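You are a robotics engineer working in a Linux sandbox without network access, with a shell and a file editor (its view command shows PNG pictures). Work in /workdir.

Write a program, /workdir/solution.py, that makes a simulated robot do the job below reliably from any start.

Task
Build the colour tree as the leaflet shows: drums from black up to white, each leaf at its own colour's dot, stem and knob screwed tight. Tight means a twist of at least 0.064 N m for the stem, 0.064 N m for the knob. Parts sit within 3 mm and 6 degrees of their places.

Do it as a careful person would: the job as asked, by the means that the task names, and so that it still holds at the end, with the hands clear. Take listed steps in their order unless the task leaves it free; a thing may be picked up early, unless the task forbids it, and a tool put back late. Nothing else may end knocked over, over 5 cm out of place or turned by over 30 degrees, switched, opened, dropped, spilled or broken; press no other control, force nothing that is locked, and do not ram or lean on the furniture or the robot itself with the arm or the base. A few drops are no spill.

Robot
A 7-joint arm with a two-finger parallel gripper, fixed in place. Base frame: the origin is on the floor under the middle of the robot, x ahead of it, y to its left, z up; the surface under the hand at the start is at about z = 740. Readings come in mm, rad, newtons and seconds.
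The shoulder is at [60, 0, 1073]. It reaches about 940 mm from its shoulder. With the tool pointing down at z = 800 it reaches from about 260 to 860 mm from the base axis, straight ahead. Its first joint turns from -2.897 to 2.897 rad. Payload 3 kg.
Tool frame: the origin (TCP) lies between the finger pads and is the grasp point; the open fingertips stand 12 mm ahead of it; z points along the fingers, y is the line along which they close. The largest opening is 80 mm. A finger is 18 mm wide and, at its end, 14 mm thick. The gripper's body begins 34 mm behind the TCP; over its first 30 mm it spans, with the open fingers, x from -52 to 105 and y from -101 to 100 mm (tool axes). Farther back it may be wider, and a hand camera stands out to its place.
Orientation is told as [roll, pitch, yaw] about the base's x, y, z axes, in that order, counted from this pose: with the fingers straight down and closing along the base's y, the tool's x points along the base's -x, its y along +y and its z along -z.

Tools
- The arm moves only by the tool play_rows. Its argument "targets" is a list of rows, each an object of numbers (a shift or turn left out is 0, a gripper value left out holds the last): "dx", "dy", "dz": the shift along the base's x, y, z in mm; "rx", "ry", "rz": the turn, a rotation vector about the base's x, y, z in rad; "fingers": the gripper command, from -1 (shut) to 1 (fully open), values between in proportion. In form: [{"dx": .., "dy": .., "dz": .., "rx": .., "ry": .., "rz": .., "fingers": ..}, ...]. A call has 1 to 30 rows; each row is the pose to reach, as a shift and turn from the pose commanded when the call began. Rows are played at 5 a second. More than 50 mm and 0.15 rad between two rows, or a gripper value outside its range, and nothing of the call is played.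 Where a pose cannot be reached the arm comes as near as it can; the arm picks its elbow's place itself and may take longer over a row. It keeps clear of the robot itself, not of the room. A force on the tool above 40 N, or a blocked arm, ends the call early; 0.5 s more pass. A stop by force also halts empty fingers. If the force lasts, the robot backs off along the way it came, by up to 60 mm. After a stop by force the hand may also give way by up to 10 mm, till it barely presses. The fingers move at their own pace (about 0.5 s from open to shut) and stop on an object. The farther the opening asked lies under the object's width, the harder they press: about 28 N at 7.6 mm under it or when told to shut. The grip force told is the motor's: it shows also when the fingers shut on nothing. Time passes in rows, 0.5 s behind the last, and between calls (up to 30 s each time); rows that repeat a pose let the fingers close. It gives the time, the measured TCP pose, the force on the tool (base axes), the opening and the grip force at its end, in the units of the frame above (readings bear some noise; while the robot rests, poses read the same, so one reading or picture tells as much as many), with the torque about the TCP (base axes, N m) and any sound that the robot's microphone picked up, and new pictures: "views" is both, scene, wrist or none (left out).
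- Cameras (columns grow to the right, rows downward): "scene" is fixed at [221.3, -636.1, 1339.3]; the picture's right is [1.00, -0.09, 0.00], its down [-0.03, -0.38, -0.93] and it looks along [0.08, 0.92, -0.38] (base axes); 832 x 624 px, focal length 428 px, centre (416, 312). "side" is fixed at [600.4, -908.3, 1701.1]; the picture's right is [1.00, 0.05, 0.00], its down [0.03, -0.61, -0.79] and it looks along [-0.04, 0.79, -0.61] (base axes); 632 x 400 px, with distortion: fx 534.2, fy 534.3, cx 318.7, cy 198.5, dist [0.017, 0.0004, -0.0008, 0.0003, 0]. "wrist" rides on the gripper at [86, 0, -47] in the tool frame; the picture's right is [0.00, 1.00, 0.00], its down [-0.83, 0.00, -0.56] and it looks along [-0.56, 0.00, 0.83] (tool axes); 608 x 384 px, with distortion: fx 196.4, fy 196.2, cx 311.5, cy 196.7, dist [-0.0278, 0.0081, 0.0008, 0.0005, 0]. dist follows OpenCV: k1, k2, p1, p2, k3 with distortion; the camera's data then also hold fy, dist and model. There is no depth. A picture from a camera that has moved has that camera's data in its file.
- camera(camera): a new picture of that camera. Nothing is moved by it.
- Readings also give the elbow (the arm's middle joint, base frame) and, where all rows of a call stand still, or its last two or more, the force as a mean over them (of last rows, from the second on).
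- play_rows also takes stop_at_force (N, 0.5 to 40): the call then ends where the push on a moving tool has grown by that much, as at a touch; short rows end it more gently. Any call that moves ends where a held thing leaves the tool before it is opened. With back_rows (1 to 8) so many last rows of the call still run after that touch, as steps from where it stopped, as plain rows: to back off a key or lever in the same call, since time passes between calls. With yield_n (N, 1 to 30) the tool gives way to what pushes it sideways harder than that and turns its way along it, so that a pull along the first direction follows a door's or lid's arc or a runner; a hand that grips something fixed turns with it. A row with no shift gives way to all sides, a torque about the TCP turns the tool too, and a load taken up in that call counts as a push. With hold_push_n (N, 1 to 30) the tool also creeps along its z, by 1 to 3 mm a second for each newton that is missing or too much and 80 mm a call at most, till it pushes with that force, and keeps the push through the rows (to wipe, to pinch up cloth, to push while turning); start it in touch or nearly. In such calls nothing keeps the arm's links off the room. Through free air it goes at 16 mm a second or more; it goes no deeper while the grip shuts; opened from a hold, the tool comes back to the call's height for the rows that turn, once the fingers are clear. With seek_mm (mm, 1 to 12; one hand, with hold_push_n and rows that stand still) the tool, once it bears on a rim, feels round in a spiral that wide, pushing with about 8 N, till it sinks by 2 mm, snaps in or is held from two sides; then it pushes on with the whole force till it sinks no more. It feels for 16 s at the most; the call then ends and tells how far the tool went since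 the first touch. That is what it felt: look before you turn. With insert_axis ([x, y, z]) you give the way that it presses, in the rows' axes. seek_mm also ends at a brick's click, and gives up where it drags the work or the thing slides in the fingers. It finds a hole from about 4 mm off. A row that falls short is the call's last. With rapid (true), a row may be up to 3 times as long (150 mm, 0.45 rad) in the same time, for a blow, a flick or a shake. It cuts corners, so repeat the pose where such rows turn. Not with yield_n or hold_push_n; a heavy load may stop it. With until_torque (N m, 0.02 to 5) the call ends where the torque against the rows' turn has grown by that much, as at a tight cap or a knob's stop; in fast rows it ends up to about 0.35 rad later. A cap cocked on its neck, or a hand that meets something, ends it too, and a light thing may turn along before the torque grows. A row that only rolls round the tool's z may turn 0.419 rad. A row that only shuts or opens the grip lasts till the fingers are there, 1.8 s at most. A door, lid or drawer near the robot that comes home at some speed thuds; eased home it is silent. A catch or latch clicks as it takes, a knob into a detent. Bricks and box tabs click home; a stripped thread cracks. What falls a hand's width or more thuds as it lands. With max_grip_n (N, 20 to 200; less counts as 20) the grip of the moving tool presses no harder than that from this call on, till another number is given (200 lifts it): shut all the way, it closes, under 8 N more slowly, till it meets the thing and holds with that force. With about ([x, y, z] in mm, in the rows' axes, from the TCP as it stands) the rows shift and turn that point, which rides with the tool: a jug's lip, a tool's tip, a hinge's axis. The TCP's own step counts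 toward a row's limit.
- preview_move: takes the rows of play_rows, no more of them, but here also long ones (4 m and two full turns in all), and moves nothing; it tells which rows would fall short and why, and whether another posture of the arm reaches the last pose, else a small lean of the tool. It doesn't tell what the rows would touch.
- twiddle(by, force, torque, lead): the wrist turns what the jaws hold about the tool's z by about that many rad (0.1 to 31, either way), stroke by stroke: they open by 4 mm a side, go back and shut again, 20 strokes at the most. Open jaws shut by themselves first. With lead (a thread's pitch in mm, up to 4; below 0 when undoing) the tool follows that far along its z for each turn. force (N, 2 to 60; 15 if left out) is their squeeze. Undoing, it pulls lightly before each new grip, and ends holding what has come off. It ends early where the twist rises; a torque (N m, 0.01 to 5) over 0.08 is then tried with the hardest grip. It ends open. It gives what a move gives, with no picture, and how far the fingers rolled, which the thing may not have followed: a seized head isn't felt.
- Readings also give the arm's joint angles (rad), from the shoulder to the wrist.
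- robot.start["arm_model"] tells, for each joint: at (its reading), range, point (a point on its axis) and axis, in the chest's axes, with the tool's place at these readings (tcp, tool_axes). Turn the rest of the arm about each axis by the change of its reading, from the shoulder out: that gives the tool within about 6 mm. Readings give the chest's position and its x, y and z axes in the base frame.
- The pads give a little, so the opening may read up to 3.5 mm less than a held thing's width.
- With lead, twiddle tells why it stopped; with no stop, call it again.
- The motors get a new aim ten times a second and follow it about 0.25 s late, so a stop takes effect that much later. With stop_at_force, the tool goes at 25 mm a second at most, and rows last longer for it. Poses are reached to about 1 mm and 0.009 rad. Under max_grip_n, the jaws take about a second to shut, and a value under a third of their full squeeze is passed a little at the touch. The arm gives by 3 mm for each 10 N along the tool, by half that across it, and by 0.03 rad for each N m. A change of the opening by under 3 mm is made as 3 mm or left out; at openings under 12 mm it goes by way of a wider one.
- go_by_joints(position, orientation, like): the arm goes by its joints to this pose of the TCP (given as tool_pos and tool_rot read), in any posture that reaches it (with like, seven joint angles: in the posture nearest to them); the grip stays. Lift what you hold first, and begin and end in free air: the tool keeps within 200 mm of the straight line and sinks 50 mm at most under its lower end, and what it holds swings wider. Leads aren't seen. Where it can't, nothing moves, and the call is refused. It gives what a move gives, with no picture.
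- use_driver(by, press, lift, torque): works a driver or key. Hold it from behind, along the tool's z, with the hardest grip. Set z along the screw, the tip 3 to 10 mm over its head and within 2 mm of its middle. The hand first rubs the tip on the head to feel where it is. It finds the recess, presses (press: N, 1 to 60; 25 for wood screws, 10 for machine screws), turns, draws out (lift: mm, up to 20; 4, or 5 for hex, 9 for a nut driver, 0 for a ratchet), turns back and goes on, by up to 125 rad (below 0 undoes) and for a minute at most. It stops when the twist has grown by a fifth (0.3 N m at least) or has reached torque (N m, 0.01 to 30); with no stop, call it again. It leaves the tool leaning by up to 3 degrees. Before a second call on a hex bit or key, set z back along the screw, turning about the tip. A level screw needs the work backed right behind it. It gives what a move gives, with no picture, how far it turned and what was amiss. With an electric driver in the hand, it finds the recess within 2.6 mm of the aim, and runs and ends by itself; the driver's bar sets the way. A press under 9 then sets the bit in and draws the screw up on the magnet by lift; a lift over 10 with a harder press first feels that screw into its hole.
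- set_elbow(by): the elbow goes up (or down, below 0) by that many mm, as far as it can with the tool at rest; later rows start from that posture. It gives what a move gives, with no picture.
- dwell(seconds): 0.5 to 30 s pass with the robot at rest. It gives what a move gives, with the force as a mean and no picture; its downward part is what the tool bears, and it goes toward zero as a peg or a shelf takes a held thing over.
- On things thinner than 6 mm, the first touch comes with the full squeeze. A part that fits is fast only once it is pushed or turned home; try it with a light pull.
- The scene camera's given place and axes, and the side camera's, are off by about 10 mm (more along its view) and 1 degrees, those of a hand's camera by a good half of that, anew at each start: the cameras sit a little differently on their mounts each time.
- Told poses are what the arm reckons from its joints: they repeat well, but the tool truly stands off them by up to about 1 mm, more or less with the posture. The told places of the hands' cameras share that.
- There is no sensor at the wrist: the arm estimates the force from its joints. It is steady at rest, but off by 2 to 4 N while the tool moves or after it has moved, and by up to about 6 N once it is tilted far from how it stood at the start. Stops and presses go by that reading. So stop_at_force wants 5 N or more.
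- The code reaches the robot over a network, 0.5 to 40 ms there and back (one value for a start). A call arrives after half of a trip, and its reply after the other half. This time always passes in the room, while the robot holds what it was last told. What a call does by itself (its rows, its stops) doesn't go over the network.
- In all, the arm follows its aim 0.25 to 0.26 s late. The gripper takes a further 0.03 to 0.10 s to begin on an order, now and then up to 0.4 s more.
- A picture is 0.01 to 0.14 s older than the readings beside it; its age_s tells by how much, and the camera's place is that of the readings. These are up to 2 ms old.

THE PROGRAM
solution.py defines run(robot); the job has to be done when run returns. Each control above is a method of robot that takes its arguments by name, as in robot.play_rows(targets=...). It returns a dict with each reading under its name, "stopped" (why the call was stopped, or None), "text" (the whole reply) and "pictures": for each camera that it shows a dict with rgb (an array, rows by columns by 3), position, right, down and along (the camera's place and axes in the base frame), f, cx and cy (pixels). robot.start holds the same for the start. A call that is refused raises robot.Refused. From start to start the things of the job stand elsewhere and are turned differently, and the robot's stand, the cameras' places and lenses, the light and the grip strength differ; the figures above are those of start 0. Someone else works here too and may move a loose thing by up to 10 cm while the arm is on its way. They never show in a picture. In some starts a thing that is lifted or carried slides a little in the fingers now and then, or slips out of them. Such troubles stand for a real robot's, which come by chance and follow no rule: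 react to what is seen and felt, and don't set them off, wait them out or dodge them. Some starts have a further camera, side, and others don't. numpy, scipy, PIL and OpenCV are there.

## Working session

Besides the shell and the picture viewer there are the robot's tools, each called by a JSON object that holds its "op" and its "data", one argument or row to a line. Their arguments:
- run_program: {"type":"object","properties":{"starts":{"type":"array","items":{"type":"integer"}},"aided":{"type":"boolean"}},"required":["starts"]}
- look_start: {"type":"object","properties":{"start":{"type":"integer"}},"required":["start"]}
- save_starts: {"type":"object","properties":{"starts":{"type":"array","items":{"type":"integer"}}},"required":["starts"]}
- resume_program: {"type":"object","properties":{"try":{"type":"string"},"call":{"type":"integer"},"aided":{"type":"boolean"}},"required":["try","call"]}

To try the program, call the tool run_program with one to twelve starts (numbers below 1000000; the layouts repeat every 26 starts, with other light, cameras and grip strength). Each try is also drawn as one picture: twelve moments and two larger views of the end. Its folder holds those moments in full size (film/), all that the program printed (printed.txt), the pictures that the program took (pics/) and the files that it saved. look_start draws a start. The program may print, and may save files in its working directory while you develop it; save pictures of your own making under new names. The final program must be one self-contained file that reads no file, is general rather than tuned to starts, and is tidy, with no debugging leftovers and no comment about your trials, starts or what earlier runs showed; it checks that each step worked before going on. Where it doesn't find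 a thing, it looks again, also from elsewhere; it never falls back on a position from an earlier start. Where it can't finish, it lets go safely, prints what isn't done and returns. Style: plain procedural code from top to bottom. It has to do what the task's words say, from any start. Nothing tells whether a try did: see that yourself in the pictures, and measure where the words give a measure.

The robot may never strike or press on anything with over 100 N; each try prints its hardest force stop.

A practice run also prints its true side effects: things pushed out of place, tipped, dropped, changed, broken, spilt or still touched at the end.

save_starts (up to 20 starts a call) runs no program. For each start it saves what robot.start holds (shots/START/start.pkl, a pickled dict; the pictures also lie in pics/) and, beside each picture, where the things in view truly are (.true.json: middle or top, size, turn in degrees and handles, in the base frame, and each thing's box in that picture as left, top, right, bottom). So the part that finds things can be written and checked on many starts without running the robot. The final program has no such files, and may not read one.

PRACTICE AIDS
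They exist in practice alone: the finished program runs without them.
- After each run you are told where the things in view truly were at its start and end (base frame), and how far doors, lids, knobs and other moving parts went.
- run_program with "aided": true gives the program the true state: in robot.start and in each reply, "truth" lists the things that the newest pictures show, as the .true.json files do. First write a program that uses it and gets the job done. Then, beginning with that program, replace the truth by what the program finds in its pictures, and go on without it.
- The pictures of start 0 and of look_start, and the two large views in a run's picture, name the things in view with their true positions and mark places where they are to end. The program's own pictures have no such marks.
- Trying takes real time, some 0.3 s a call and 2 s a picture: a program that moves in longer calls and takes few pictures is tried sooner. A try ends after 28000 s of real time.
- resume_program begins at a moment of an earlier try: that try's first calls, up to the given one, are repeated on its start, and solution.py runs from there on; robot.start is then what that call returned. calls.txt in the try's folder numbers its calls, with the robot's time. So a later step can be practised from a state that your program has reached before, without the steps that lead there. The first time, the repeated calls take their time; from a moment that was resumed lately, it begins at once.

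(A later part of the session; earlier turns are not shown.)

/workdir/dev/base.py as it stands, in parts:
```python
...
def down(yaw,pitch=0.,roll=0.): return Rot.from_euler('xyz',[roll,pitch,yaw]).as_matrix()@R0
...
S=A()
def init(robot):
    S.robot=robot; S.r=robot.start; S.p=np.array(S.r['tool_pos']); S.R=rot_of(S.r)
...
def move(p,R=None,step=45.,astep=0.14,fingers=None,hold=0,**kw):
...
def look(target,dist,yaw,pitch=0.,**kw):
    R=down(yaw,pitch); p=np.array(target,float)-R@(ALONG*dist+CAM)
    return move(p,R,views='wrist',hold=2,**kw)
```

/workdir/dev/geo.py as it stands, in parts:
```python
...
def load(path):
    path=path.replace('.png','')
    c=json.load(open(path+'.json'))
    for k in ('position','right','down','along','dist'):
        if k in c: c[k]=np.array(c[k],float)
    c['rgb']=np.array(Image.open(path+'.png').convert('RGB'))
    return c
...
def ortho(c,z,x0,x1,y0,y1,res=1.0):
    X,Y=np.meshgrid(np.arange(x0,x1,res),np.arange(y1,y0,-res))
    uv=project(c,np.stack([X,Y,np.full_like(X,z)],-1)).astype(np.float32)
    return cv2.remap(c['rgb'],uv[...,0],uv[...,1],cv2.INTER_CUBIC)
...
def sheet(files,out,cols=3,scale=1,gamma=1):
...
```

View /workdir/v/a.png

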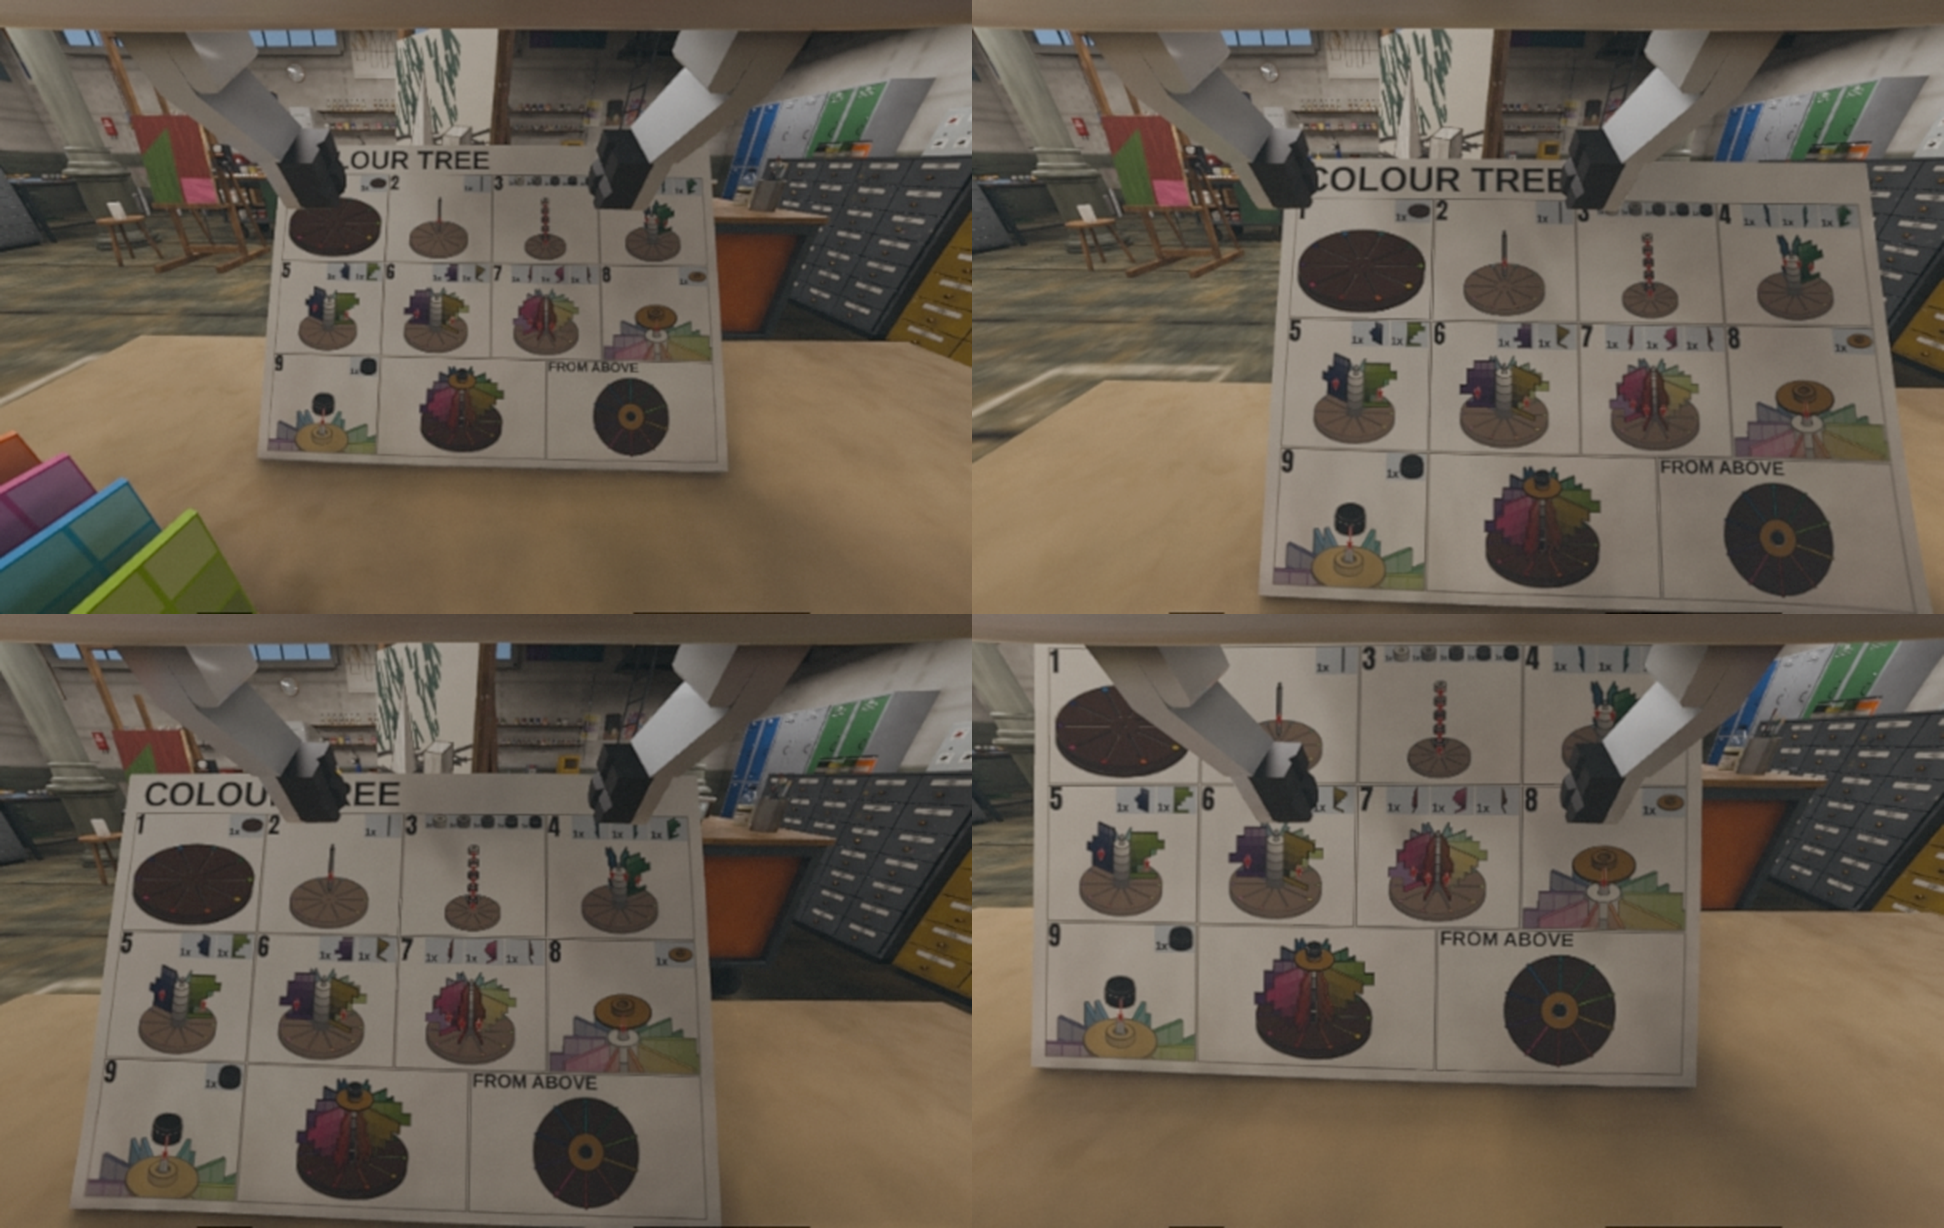

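View /workdir/v/b.png

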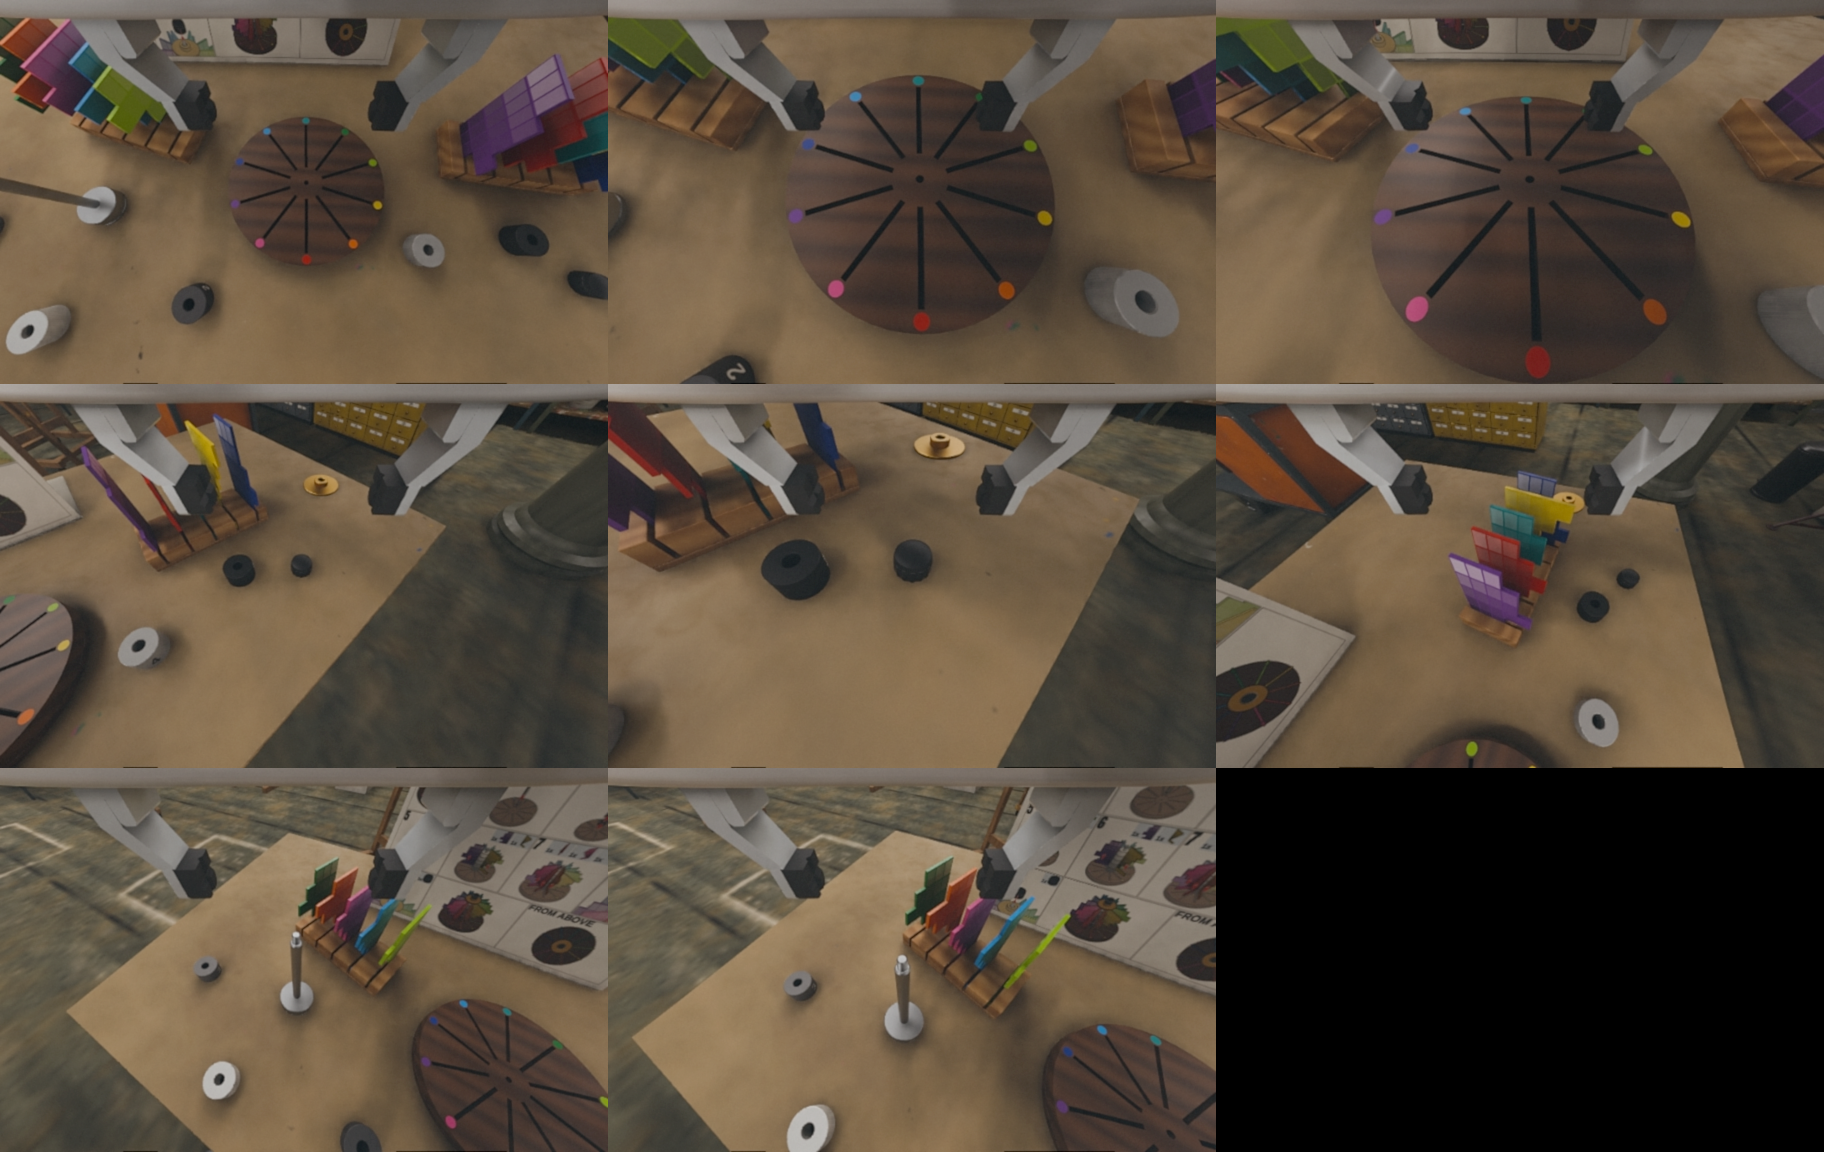

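View /workdir/runs/004_start0/film.png

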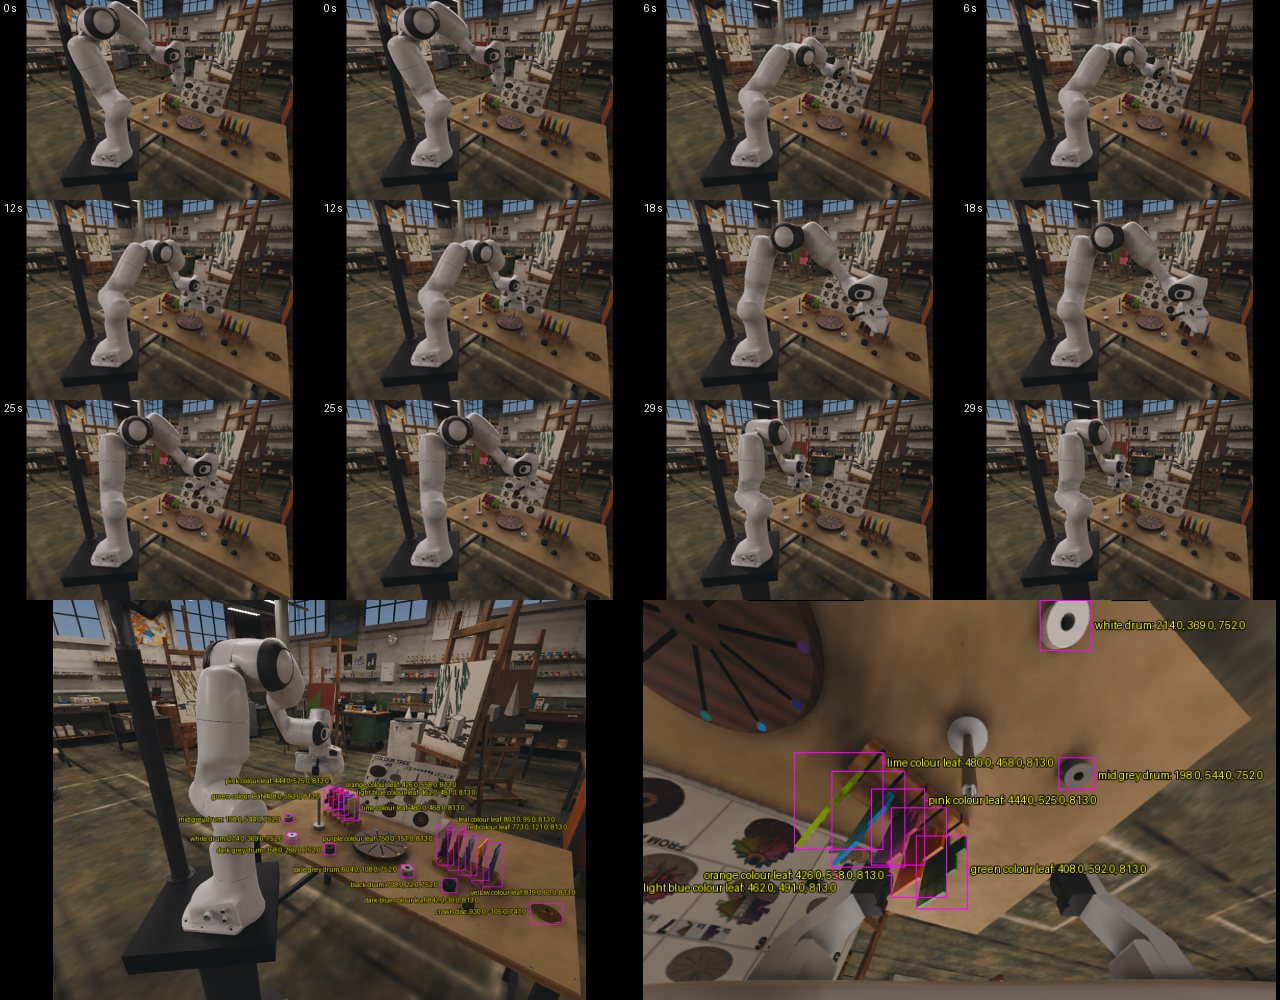

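```bash
cd /workdir; cat > dev/e2.py <<'EOF'
def run(robot):
    init(robot)
    y=np.radians(45)
    # leaflet close-ups
    look((705,530,880),260,y,-0.55)
    look((790,475,925),125,y,-0.6)
    look((700,565,925),125,y,-0.6)
    look((660,575,850),125,y,-0.6)
    look((740,495,850),125,y,-0.6)
    look((690,510,790),140,y,-0.3)
    move(S.p+[-80,-80,120])
    # base from all round
    for yaw,pit,dist in [(y,0.3,230),(y-1.2,0.3,230),(y-1.8,0.0,230),(y+1.2,0.3,230),(y+2.0,0.0,230),(y,0.55,170)]:
        look((540,278,762),dist,yaw,pit)
    move((500,250,1020),down(y))
    # leaves, left rack: planes at yaw -152
    for yaw,tg in [(2.05,(470,475,830)),(1.5,(444,525,830)),(1.2,(430,550,830)),(-0.2,(444,525,830)),(-0.6,(430,550,830))]:
        look(tg,235,yaw,-0.1)
    move((600,200,1020),down(0))
    for yaw,tg in [(-0.9,(760,140,830)),(-0.4,(790,100,830)),(-0.1,(810,70,830)),(1.3,(800,90,830)),(1.7,(820,60,830))]:
        look(tg,235,yaw,-0.1)
    move((600,0,1000),down(0))
    look((697,-55,750),110,-0.4,-0.3)
    look((697,-55,750),110,-0.4,0.3)
    move(S.p+[0,0,80])
    look((930,-105,747),150,-0.15,-0.45)
    move((600,0,1000),down(0))
    # hand in front of the scene camera
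    move((330,-330,1130),down(0),views='scene',hold=2)
    move((330,-330,1130),down(-1.57),views='scene',hold=2)
    move((400,0,1050),down(0))
    move((300,330,1000),down(1.2))
    look((333,453,860),150,1.2,-0.75)
    look((333,453,800),190,1.2,-0.75)
EOF
cat dev/base.py dev/e2.py > solution.py
```

```text
(no output)
```

{"op": "run_program", "data": {
  "starts": [0]
}}

```text
start 0: the program ran to its end; ended at 86 s after 37 calls; force stops 0; side effects: none; picture: runs/005_start0/film.png
truly, at the start (base frame, mm): red colour leaf middle [773.0, 121.0, 813.0], turned -143.0 degrees; orange colour leaf middle [426.0, 558.0, 813.0], turned -152.0 degrees; yellow colour leaf middle [819.0, 60.0, 813.0], turned -143.0 degrees; lime colour leaf middle [480.0, 458.0, 813.0], turned -152.0 degrees; green colour leaf middle [408.0, 592.0, 813.0], turned -152.0 degrees; teal colour leaf middle [803.0, 95.0, 813.0], turned -143.0 degrees; light blue colour leaf middle [462.0, 491.0, 813.0], turned -152.0 degrees; dark blue colour leaf middle [842.0, 30.0, 813.0], turned -143.0 degrees; purple colour leaf middle [750.0, 151.0, 813.0], turned -143.0 degrees; pink colour leaf middle [444.0, 525.0, 813.0], turned -152.0 degrees; black drum middle [708.0, 22.0, 752.0], turned 30.0 degrees; dark grey drum middle [358.0, 266.0, 752.0], turned 98.0 degrees; mid grey drum middle [198.0, 544.0, 752.0], turned 73.0 degrees; pale grey drum middle [604.0, 108.0, 752.0], turned -38.0 degrees; white drum middle [214.0, 369.0, 752.0], turned -86.0 degrees; crown disc middle [930.0, -105.0, 747.0], turned 153.0 degrees
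truly, at the end (base frame, mm): red colour leaf middle [773.0, 121.0, 813.0], turned -143.0 degrees; orange colour leaf middle [426.0, 558.0, 813.0], turned -152.0 degrees; yellow colour leaf middle [819.0, 60.0, 813.0], turned -143.0 degrees; lime colour leaf middle [480.0, 458.0, 813.0], turned -152.0 degrees; green colour leaf middle [408.0, 592.0, 813.0], turned -152.0 degrees; teal colour leaf middle [803.0, 95.0, 813.0], turned -143.0 degrees; light blue colour leaf middle [462.0, 491.0, 813.0], turned -152.0 degrees; dark blue colour leaf middle [842.0, 30.0, 813.0], turned -143.0 degrees; purple colour leaf middle [750.0, 151.0, 813.0], turned -143.0 degrees; pink colour leaf middle [444.0, 525.0, 813.0], turned -152.0 degrees; black drum middle [708.0, 22.0, 752.0], turned 30.0 degrees; dark grey drum middle [358.0, 266.0, 752.0], turned 98.0 degrees; mid grey drum middle [198.0, 544.0, 752.0], turned 73.0 degrees; pale grey drum middle [604.0, 108.0, 752.0], turned -38.0 degrees; white drum middle [214.0, 369.0, 752.0], turned -86.0 degrees; crown disc middle [930.0, -105.0, 747.0], turned 153.0 degrees
 q [0.098, 0.63, -0.098, 1.421, 0.175, 1.073, -1.363] None t 53.7
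move [8.278e+02 1.000e-01 9.721e+02] err [ 0.3 -0.2 -0.3] [ 0.002  0.004 -0.002] F [-0.6, -0.1, -0.5] [0.09, 0.14, 0.1] op 80.2 0.0 q [-0.009, 0.857, -0.028, 1.021, 0.127, 1.285, -1.761] None t 55.2
move [ 600.    0. 1000.] err [-0.1 -0.2 -0.5] [-0.    -0.002 -0.002] F [-2.5, 1.2, -2.8] [0.04, -0.24, 0.0] op 80.2 0.0 q [0.274, 0.061, -0.276, 2.192, 0.021, 0.888, -0.014] None t 58.4
move [706.3 -58.9 799.2] err [ 0.1 -0.3 -0.6] [ 0.     0.001 -0.002] F [-1.4, 1.0, -2.1] [-0.03, -0.33, 0.0] op 80.2 0.1 q [0.223, 0.677, -0.281, 2.007, 0.26, 0.208, 0.178] None t 60.5
move [730.3 -69.1 784.9] err [ 0.1 -0.1  0.4] [-0.002 -0.005  0.002] F [-1.6, 1.5, 0.2] [-0.12, 0.09, 0.03] op 80.2 0.0 q [0.021, 0.941, -0.195, 1.347, 0.258, 1.164, 0.141] None t 62.5
move [730.3 -69.1 864.9] err [-0.6 -0.   0.1] [-0.002 -0.     0.002] F [-0.4, 1.1, -0.7] [-0.04, 0.06, -0.03] op 80.2 0.0 q [0.03, 0.808, -0.208, 1.368, 0.234, 1.279, 0.159] None t 63.5
move [ 898.4 -100.2  817.2] err [-0.2  0.   0.1] [0.002 0.001 0.003] F [-2.3, 0.7, -2.6] [0.0, -0.33, -0.06] op 80.2 0.0 q [-0.017, 1.133, -0.152, 1.1, 0.215, 0.473, -0.072] None t 65.6
move [ 600.    0. 1000.] err [-0.1 -0.5  0. ] [ 0.004 -0.004 -0.004] F [0.2, 0.8, -1.7] [-0.04, 0.07, 0.0] op 80.2 0.1 q [0.229, 0.059, -0.232, 2.192, 0.023, 0.888, -0.014] None t 68.1
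move [ 330. -330. 1130.] err [0.  0.  0.1] [-0.002  0.002 -0.002] F [-0.2, -0.5, -1.2] [0.17, 0.07, -0.03] op 80.2 0.1 q [-0.141, -0.522, -0.637, 2.33, -0.319, 1.26, -0.609] None t 71.0
move [ 330. -330. 1130.] err [ 0.3  0.  -0.1] [-0.     0.002 -0.001] F [-0.1, 0.8, -1.7] [-0.03, 0.06, 0.03] op 80.2 0.1 q [-0.452, -0.442, -0.377, 2.337, -0.169, 1.223, 0.833] None t 74.4
move [ 400.    0. 1050.] err [0.1 0.5 0. ] [-0.003  0.     0.   ] F [-2.6, -2.1, -1.6] [0.22, -0.35, -0.1] op 80.2 0.0 q [0.159, -0.646, -0.15, 2.728, -0.108, 1.058, 0.091] None t 77.4
move [ 300.  330. 1000.] err [-0.6  0.5  0.5] [ 0.    -0.004  0.002] F [-1.3, -0.7, -2.6] [0.28, -0.16, -0.07] op 80.2 0.0 q [0.792, -0.33, 0.154, 2.618, 0.061, 0.848, -0.305] None t 79.9
move [314.4 405.2 917.6] err [-0.  -0.2  0.1] [-0.001 -0.003  0.   ] F [-0.1, -1.3, -0.8] [0.23, 0.15, 0.11] op 80.2 0.0 q [2.398, -1.018, -1.709, 2.604, -2.206, 0.52, 1.196] None t 84.2
move [300.3 368.9 866.6] err [-0.5  0.4 -0.2] [-0.001 -0.003  0.   ] F [-0.3, 1.3, -1.4] [0.13, 0.18, -0.02] op 80.2 0.0 q [2.354, -1.098, -1.84, 2.674, -2.438, 0.555, 1.262] None t 85.5
```

```bash
cd /workdir; ls runs; cut -c1-90 runs/005*/printed.txt; ls runs/005*/pics/*.png | xargs -n1 basename | tr '\n' ' '
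```

```text
003_start25
004_start0
005_start0
move [606.7 431.7 992. ] err [-0.1 -0.2  0.4] [ 0.003 -0.    -0.004] F [-1.2, -0.3, -1.4] 
move [776.7 461.7 980.5] err [-0.4 -0.5 -0.2] [ 0.    -0.001 -0.001] F [-2.5, 0.8, -0.5] [
move [686.7 551.7 980.5] err [-0.1  0.1  0.1] [ 0.    -0.001 -0.001] F [-0.9, -0.6, -1.9] 
move [646.7 561.7 905.5] err [ 0.  -0.4 -0. ] [ 0.    -0.001 -0.001] F [-1.0, 1.9, -2.3] [
move [726.7 481.7 905.5] err [ 0.   0.1 -0. ] [ 0.    -0.001 -0.001] F [-1.8, 1.1, -2.5] [
move [680.6 500.6 858. ] err [-0.4 -0.7  0.2] [-0.002 -0.002 -0.001] F [-1.4, 0.2, -1.1] [
move [600.6 420.6 978. ] err [-0.4 -0.1  0. ] [ 0.001 -0.005 -0.   ] F [-2.0, -1.3, -1.5] 
move [540.8 278.8 911.7] err [ 0.2 -0.1  0.2] [-0.001 -0.001 -0.001] F [-0.6, 0.5, -1.1] [
move [541.  277.5 911.7] err [-0.  -0.5 -0.3] [-0.003 -0.001  0.003] F [-1.5, 1.4, -0.3] [
move [517.2 314.6 905.3] err [-0.2 -0.1  0.3] [ 0.003 -0.001 -0.001] F [0.1, 0.6, -1.0] [0
move [539.5 279.  911.7] err [-0.3 -0.   0.3] [-0.001  0.002  0.002] F [-0.8, 0.8, -2.5] [
move [580.4 263.  905.3] err [-0.1 -0.1 -0.1] [0.    0.    0.002] F [-0.7, 1.0, -1.1] [0.0
move [568.9 306.9 846.8] err [-0.  -0.1 -0.2] [ 0.     0.002 -0.002] F [0.6, -0.8, -0.5] [
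move [ 500.  250. 1020.] err [-0.5 -0.1 -0.2] [0.001 0.004 0.002] F [-1.4, 1.3, -2.9] [0.0
move [497.9 421.4 972.1] err [ 0.2 -0.2 -0.4] [-0.     0.002 -0.003] F [-0.9, 1.3, -0.4] [
move [439.7 464.7 972.1] err [-0.2 -0.   0.4] [0.001 0.002 0.001] F [-0.8, 1.1, -1.9] [0.0
move [408.1 493.7 972.1] err [0.  0.  0.4] [0.004 0.001 0.001] F [-2.4, -1.1, -3.0] [0.25,
move [384.8 537.  972.1] err [-0.2 -0.2 -0.1] [ 0.     0.002 -0.001] F [-0.8, 2.6, -0.3] [
move [380.1 584.1 972.1] err [-0.4 -0.2  0.1] [-0.002  0.004  0.001] F [-0.5, 0.7, -0.4] [
move [ 600.  200. 1020.] err [ 0.2 -1.  -0.2] [ 0.003 -0.002  0.007] F [-1.6, -0.8, -2.0] 
move [722.4 187.3 972.1] err [-0.1  0.2  0.3] [ 0.002  0.001 -0.001] F [-1.4, 0.5, -1.8] [
move [734.3 123.5 972.1] err [-0.  -0.1  0.1] [-0.001  0.002  0.002] F [0.3, 0.0, -2.4] [-
move [749.9  76.  972.1] err [ 0.3 -0.2  0.5] [0.    0.002 0.002] F [-1.8, 2.3, -0.9] [-0.
move [783.8  31.8 972.1] err [-0.1 -0.1 -0.2] [-0.     0.003 -0.001] F [-0.6, 1.3, 0.1] [-
move [8.278e+02 1.000e-01 9.721e+02] err [ 0.3 -0.2 -0.3] [ 0.002  0.004 -0.002] F [-0.6, 
move [ 600.    0. 1000.] err [-0.1 -0.2 -0.5] [-0.    -0.002 -0.002] F [-2.5, 1.2, -2.8] [
move [706.3 -58.9 799.2] err [ 0.1 -0.3 -0.6] [ 0.     0.001 -0.002] F [-1.4, 1.0, -2.1] [
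move [730.3 -69.1 784.9] err [ 0.1 -0.1  0.4] [-0.002 -0.005  0.002] F [-1.6, 1.5, 0.2] [-
move [730.3 -69.1 864.9] err [-0.6 -0.   0.1] [-0.002 -0.     0.002] F [-0.4, 1.1, -0.7] [
move [ 898.4 -100.2  817.2] err [-0.2  0.   0.1] [0.002 0.001 0.003] F [-2.3, 0.7, -2.6] [
move [ 600.    0. 1000.] err [-0.1 -0.5  0. ] [ 0.004 -0.004 -0.004] F [0.2, 0.8, -1.7] [-
move [ 330. -330. 1130.] err [0.  0.  0.1] [-0.002  0.002 -0.002] F [-0.2, -0.5, -1.2] [0.
move [ 330. -330. 1130.] err [ 0.3  0.  -0.1] [-0.     0.002 -0.001] F [-0.1, 0.8, -1.7] [
move [ 400.    0. 1050.] err [0.1 0.5 0. ] [-0.003  0.     0.   ] F [-2.6, -2.1, -1.6] [0.
move [ 300.  330. 1000.] err [-0.6  0.5  0.5] [ 0.    -0.004  0.002] F [-1.3, -0.7, -2.6] 
move [314.4 405.2 917.6] err [-0.  -0.2  0.1] [-0.001 -0.003  0.   ] F [-0.1, -1.3, -0.8] 
move [300.3 368.9 866.6] err [-0.5  0.4 -0.2] [-0.001 -0.003  0.   ] F [-0.3, 1.3, -1.4] [
000_scene.png 000_side.png 000_wrist.png 001_wrist.png 002_wrist.png 003_wrist.png 005_wrist.png 006_wrist.png 007_wrist.png 010_wrist.png 011_wrist.png 012_wrist.png 014_wrist.png 016_wrist.png 017_wrist.png 020_wrist.png 021_wrist.png 023_wrist.png 024_wrist.png 025_wrist.png 028_wrist.png 029_wrist.png 031_wrist.png 032_wrist.png 033_wrist.png 036_wrist.png 038_wrist.png 040_wrist.png 043_scene.png 044_scene.png 048_wrist.png 049_wrist.png 
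```

```bash
cd /workdir; python3 -c "
import sys; sys.path.insert(0,'dev')
from geo import *
def L(n): return np.array(Image.open(f'runs/005_start0/pics/{n:03d}_wrist.png').convert('RGB'))[::-1,::-1].copy()
sheet([L(n)[60:384,60:548] for n in (2,3,5,6)],'v/a.png',2,2,0.7)
ims=[L(n)[90:290,200:400] for n in (36,38,40)]+[L(n)[y:y+200,200:400] for n,y in ((48,60),(48,184),(49,60))]
sheet(ims,'v/b.png',3,3,0.6)
sheet([np.array(Image.open(f'runs/005_start0/pics/{n:03d}_scene.png').convert('RGB'))[150:520,330:720] for n in (43,44)],'v/c.png',2,2.2,0.7)
"
```

```text
(no output)
```

View /workdir/v/a.png

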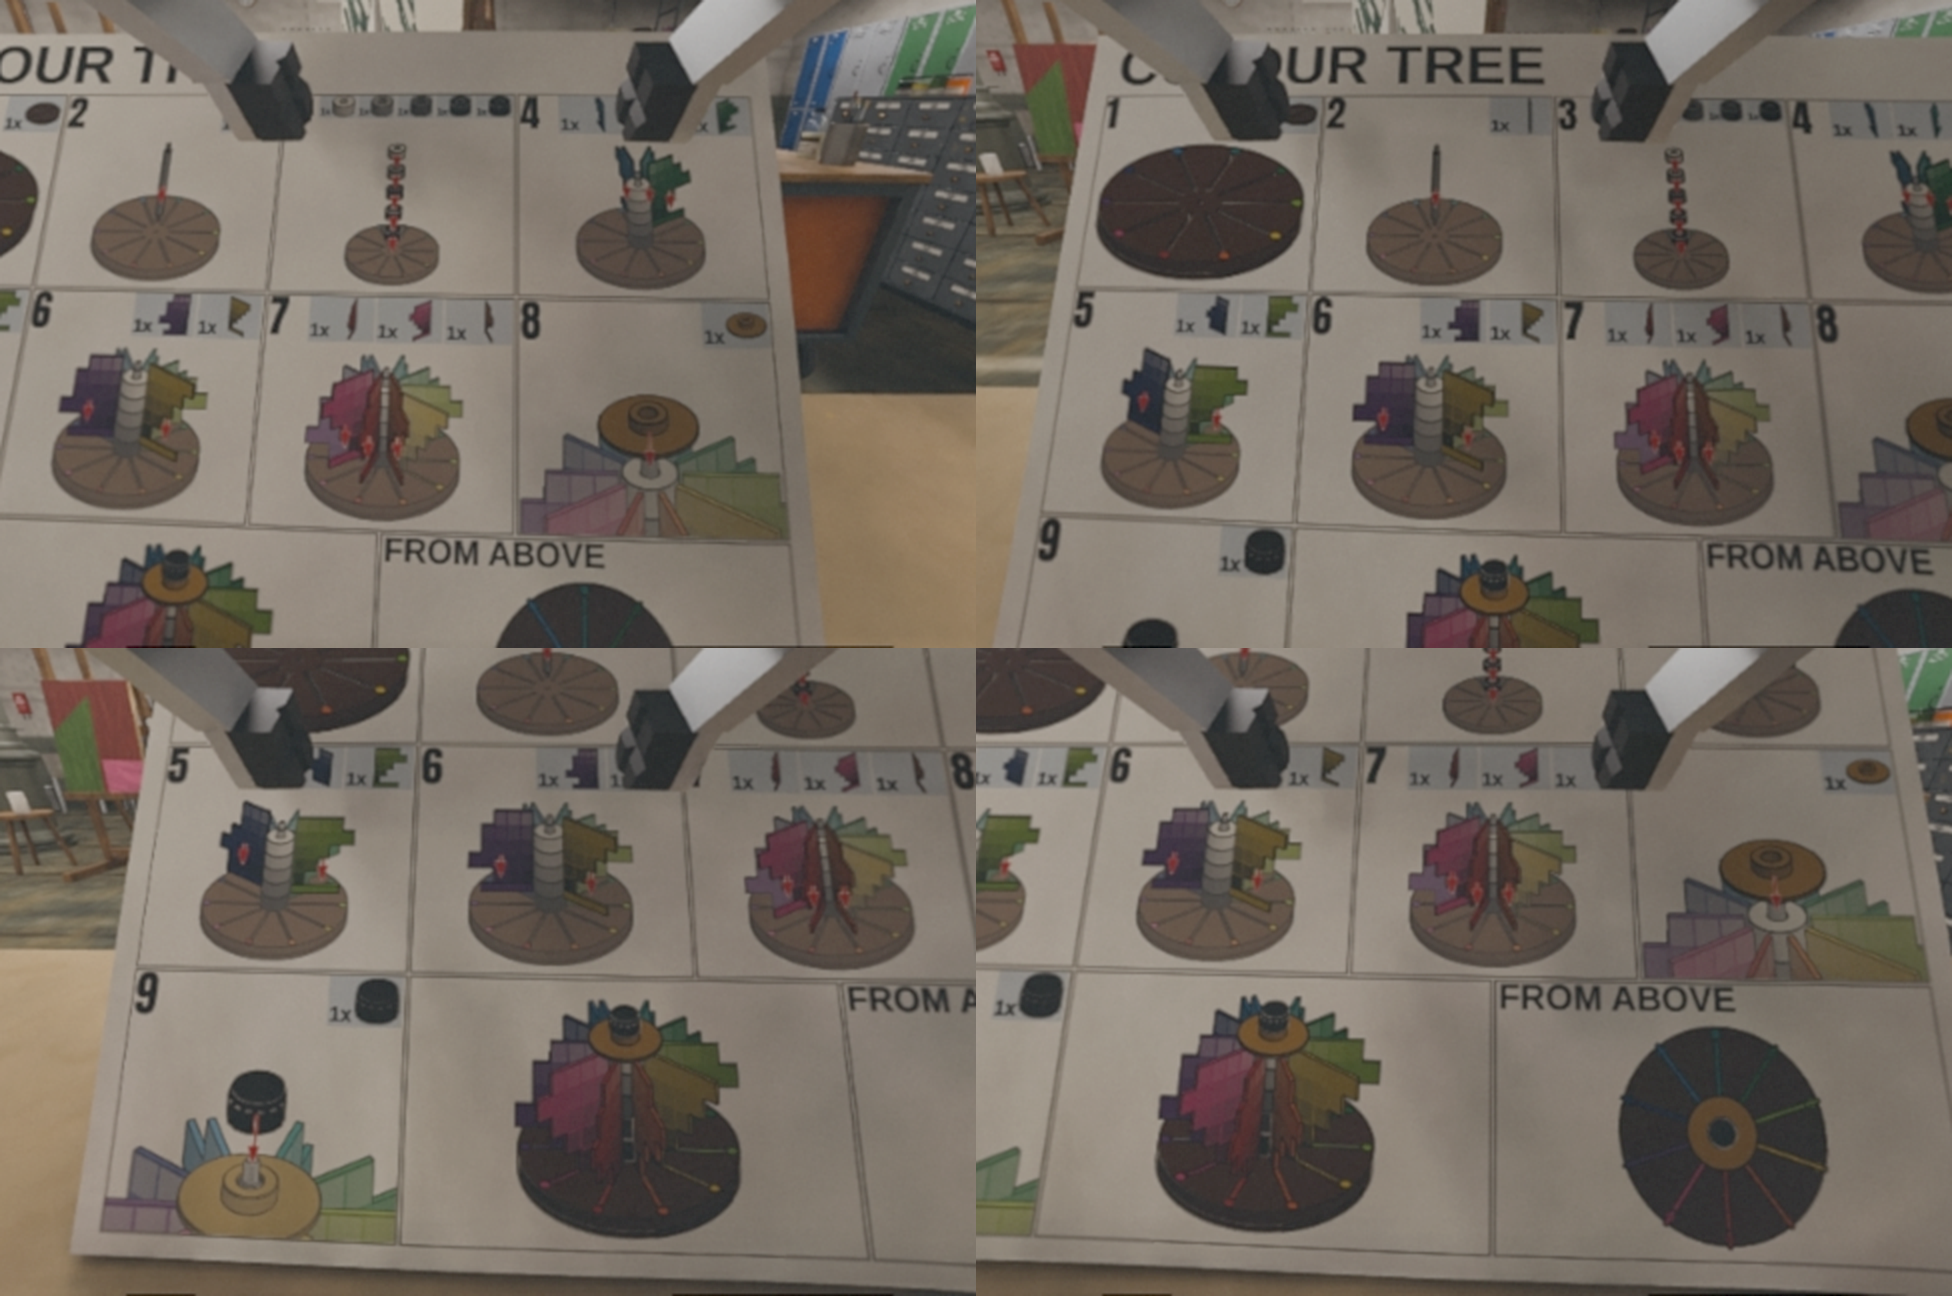

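View /workdir/v/b.png

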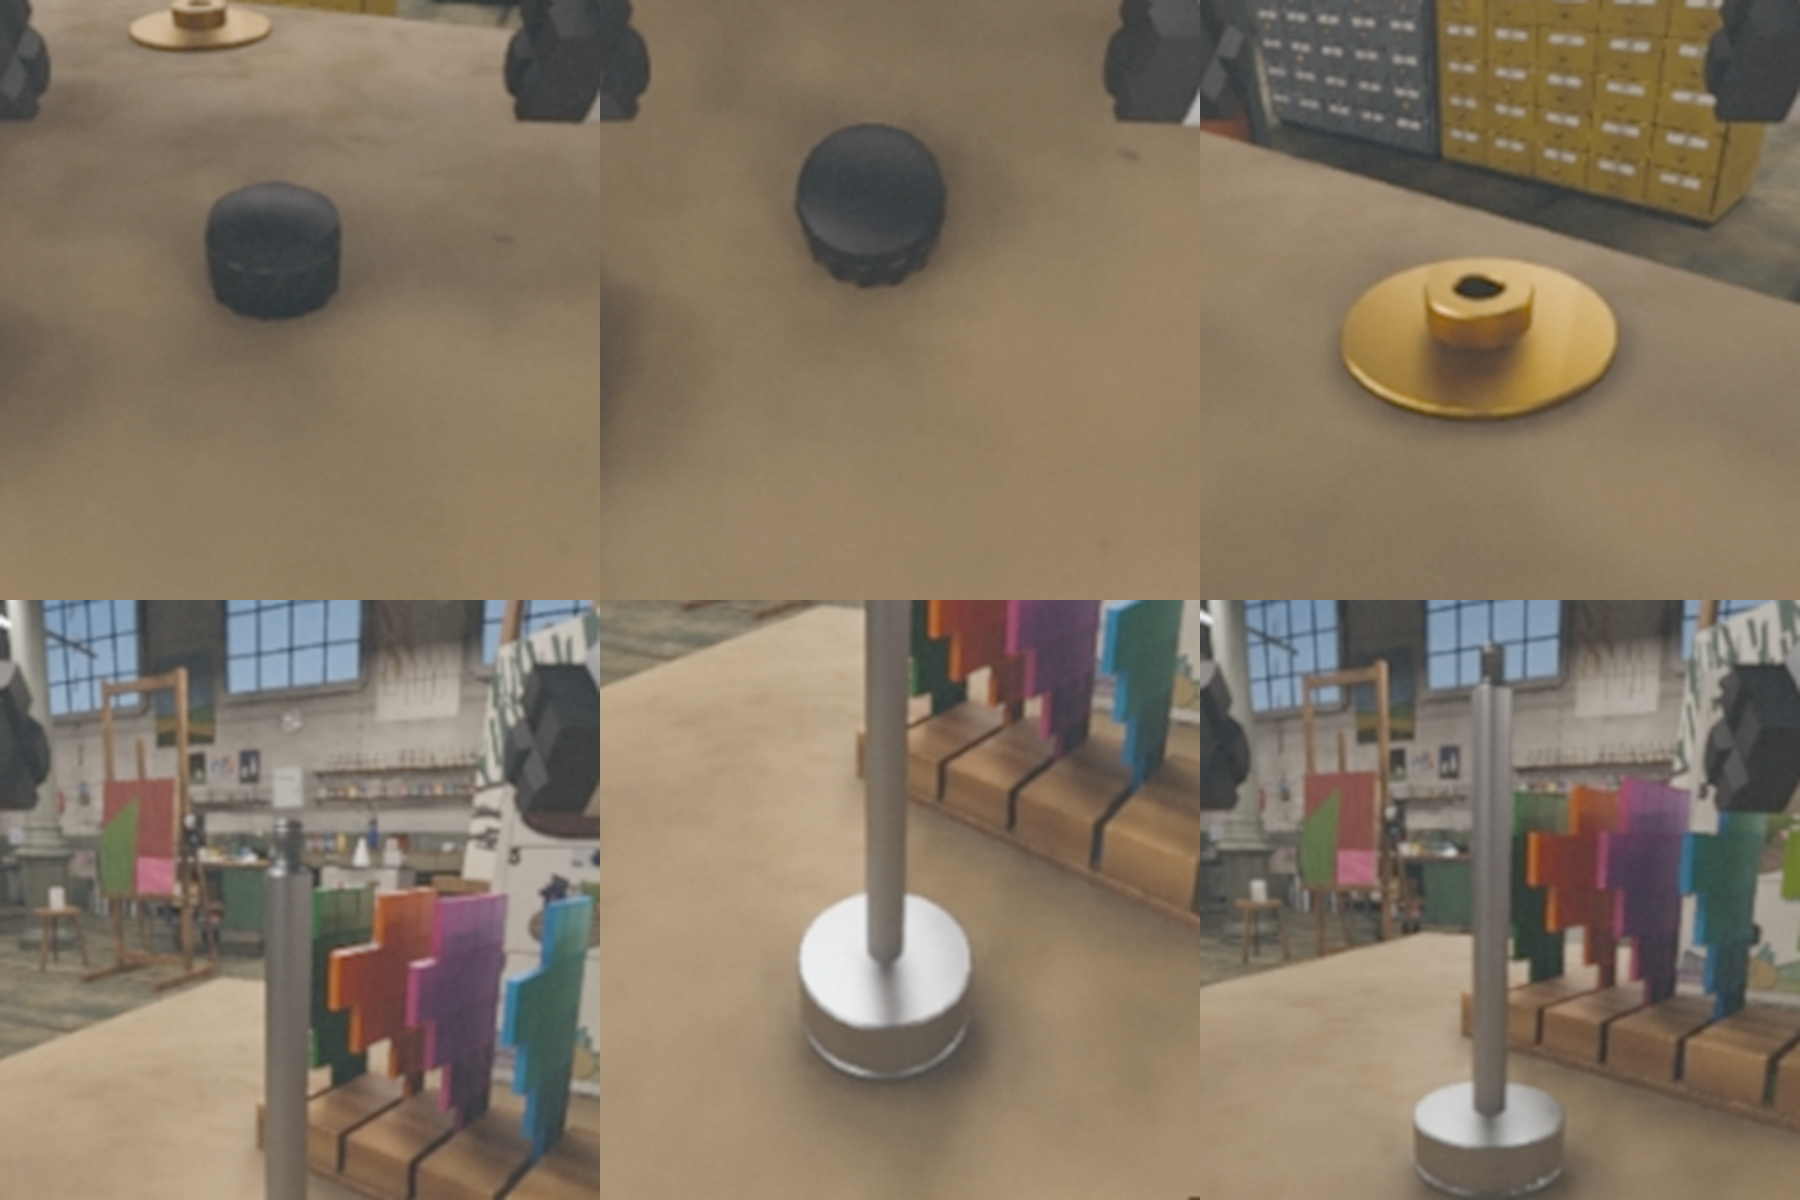

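View /workdir/v/c.png

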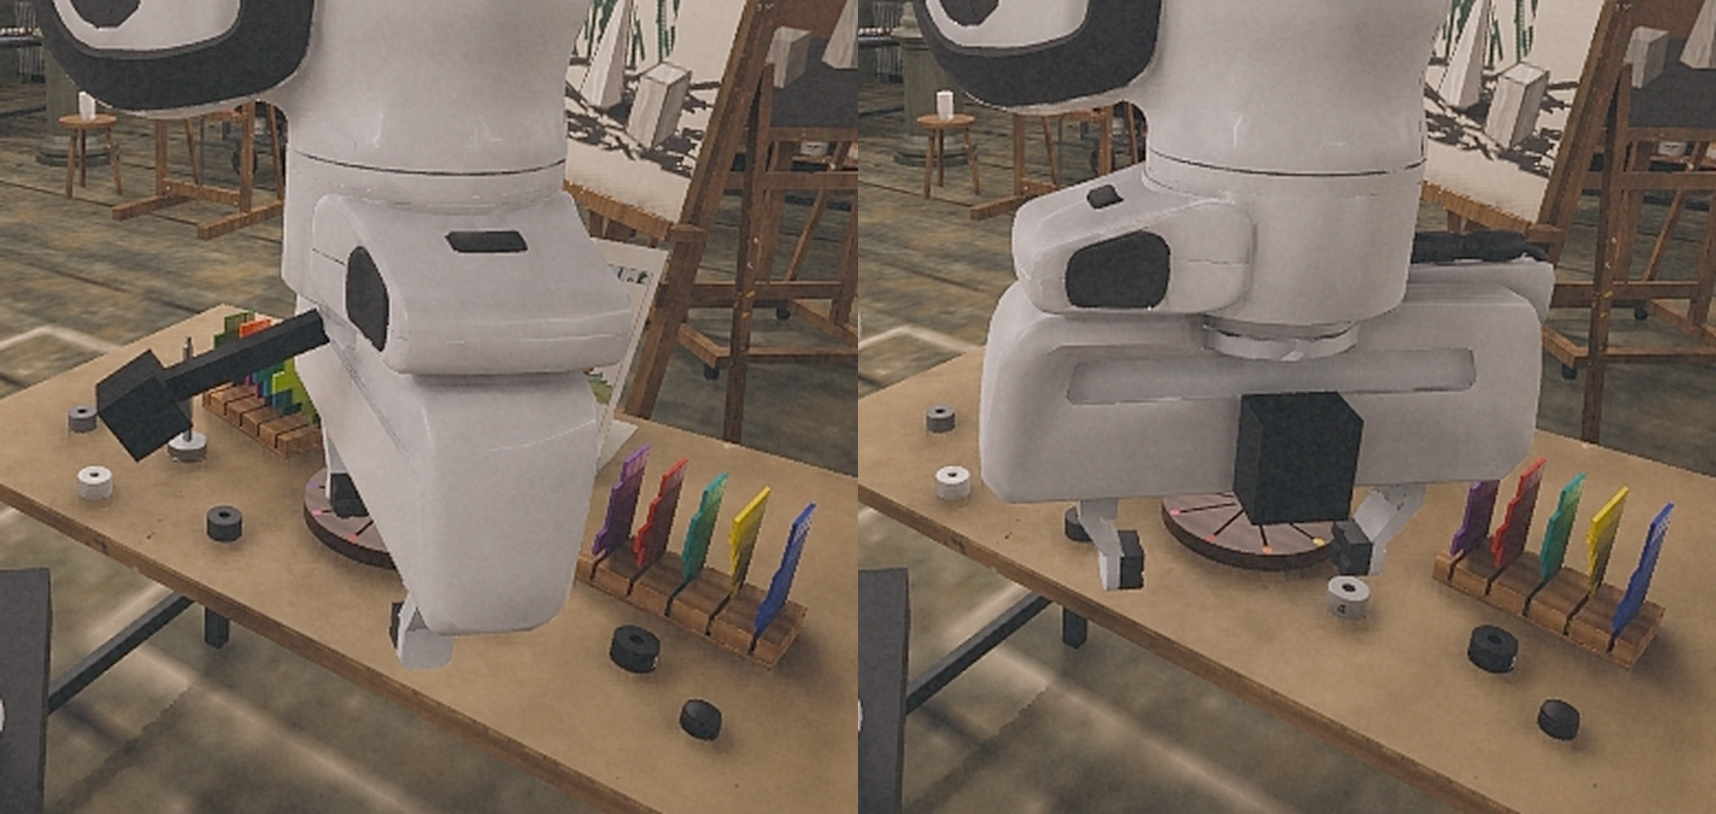

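```bash
cd /workdir; cat > dev/cal0.py <<'EOF'
import sys; sys.path.insert(0,'dev')
from geo import *
from scipy.optimize import least_squares
from scipy.spatial.transform import Rotation as Rot
ids=(10,11,12,14,16,17)
C=[load(f'runs/005_start0/pics/{n:03d}_wrist') for n in ids]+[load(f'runs/004_start0/pics/{n:03d}_wrist') for n in (7,8,10)]
sheet([ortho(c,760,420,660,158,398,0.4) for c in C],'v/a.png',3,gamma=0.7)
EOF
python3 dev/cal0.py
```

```text
(no output)
```

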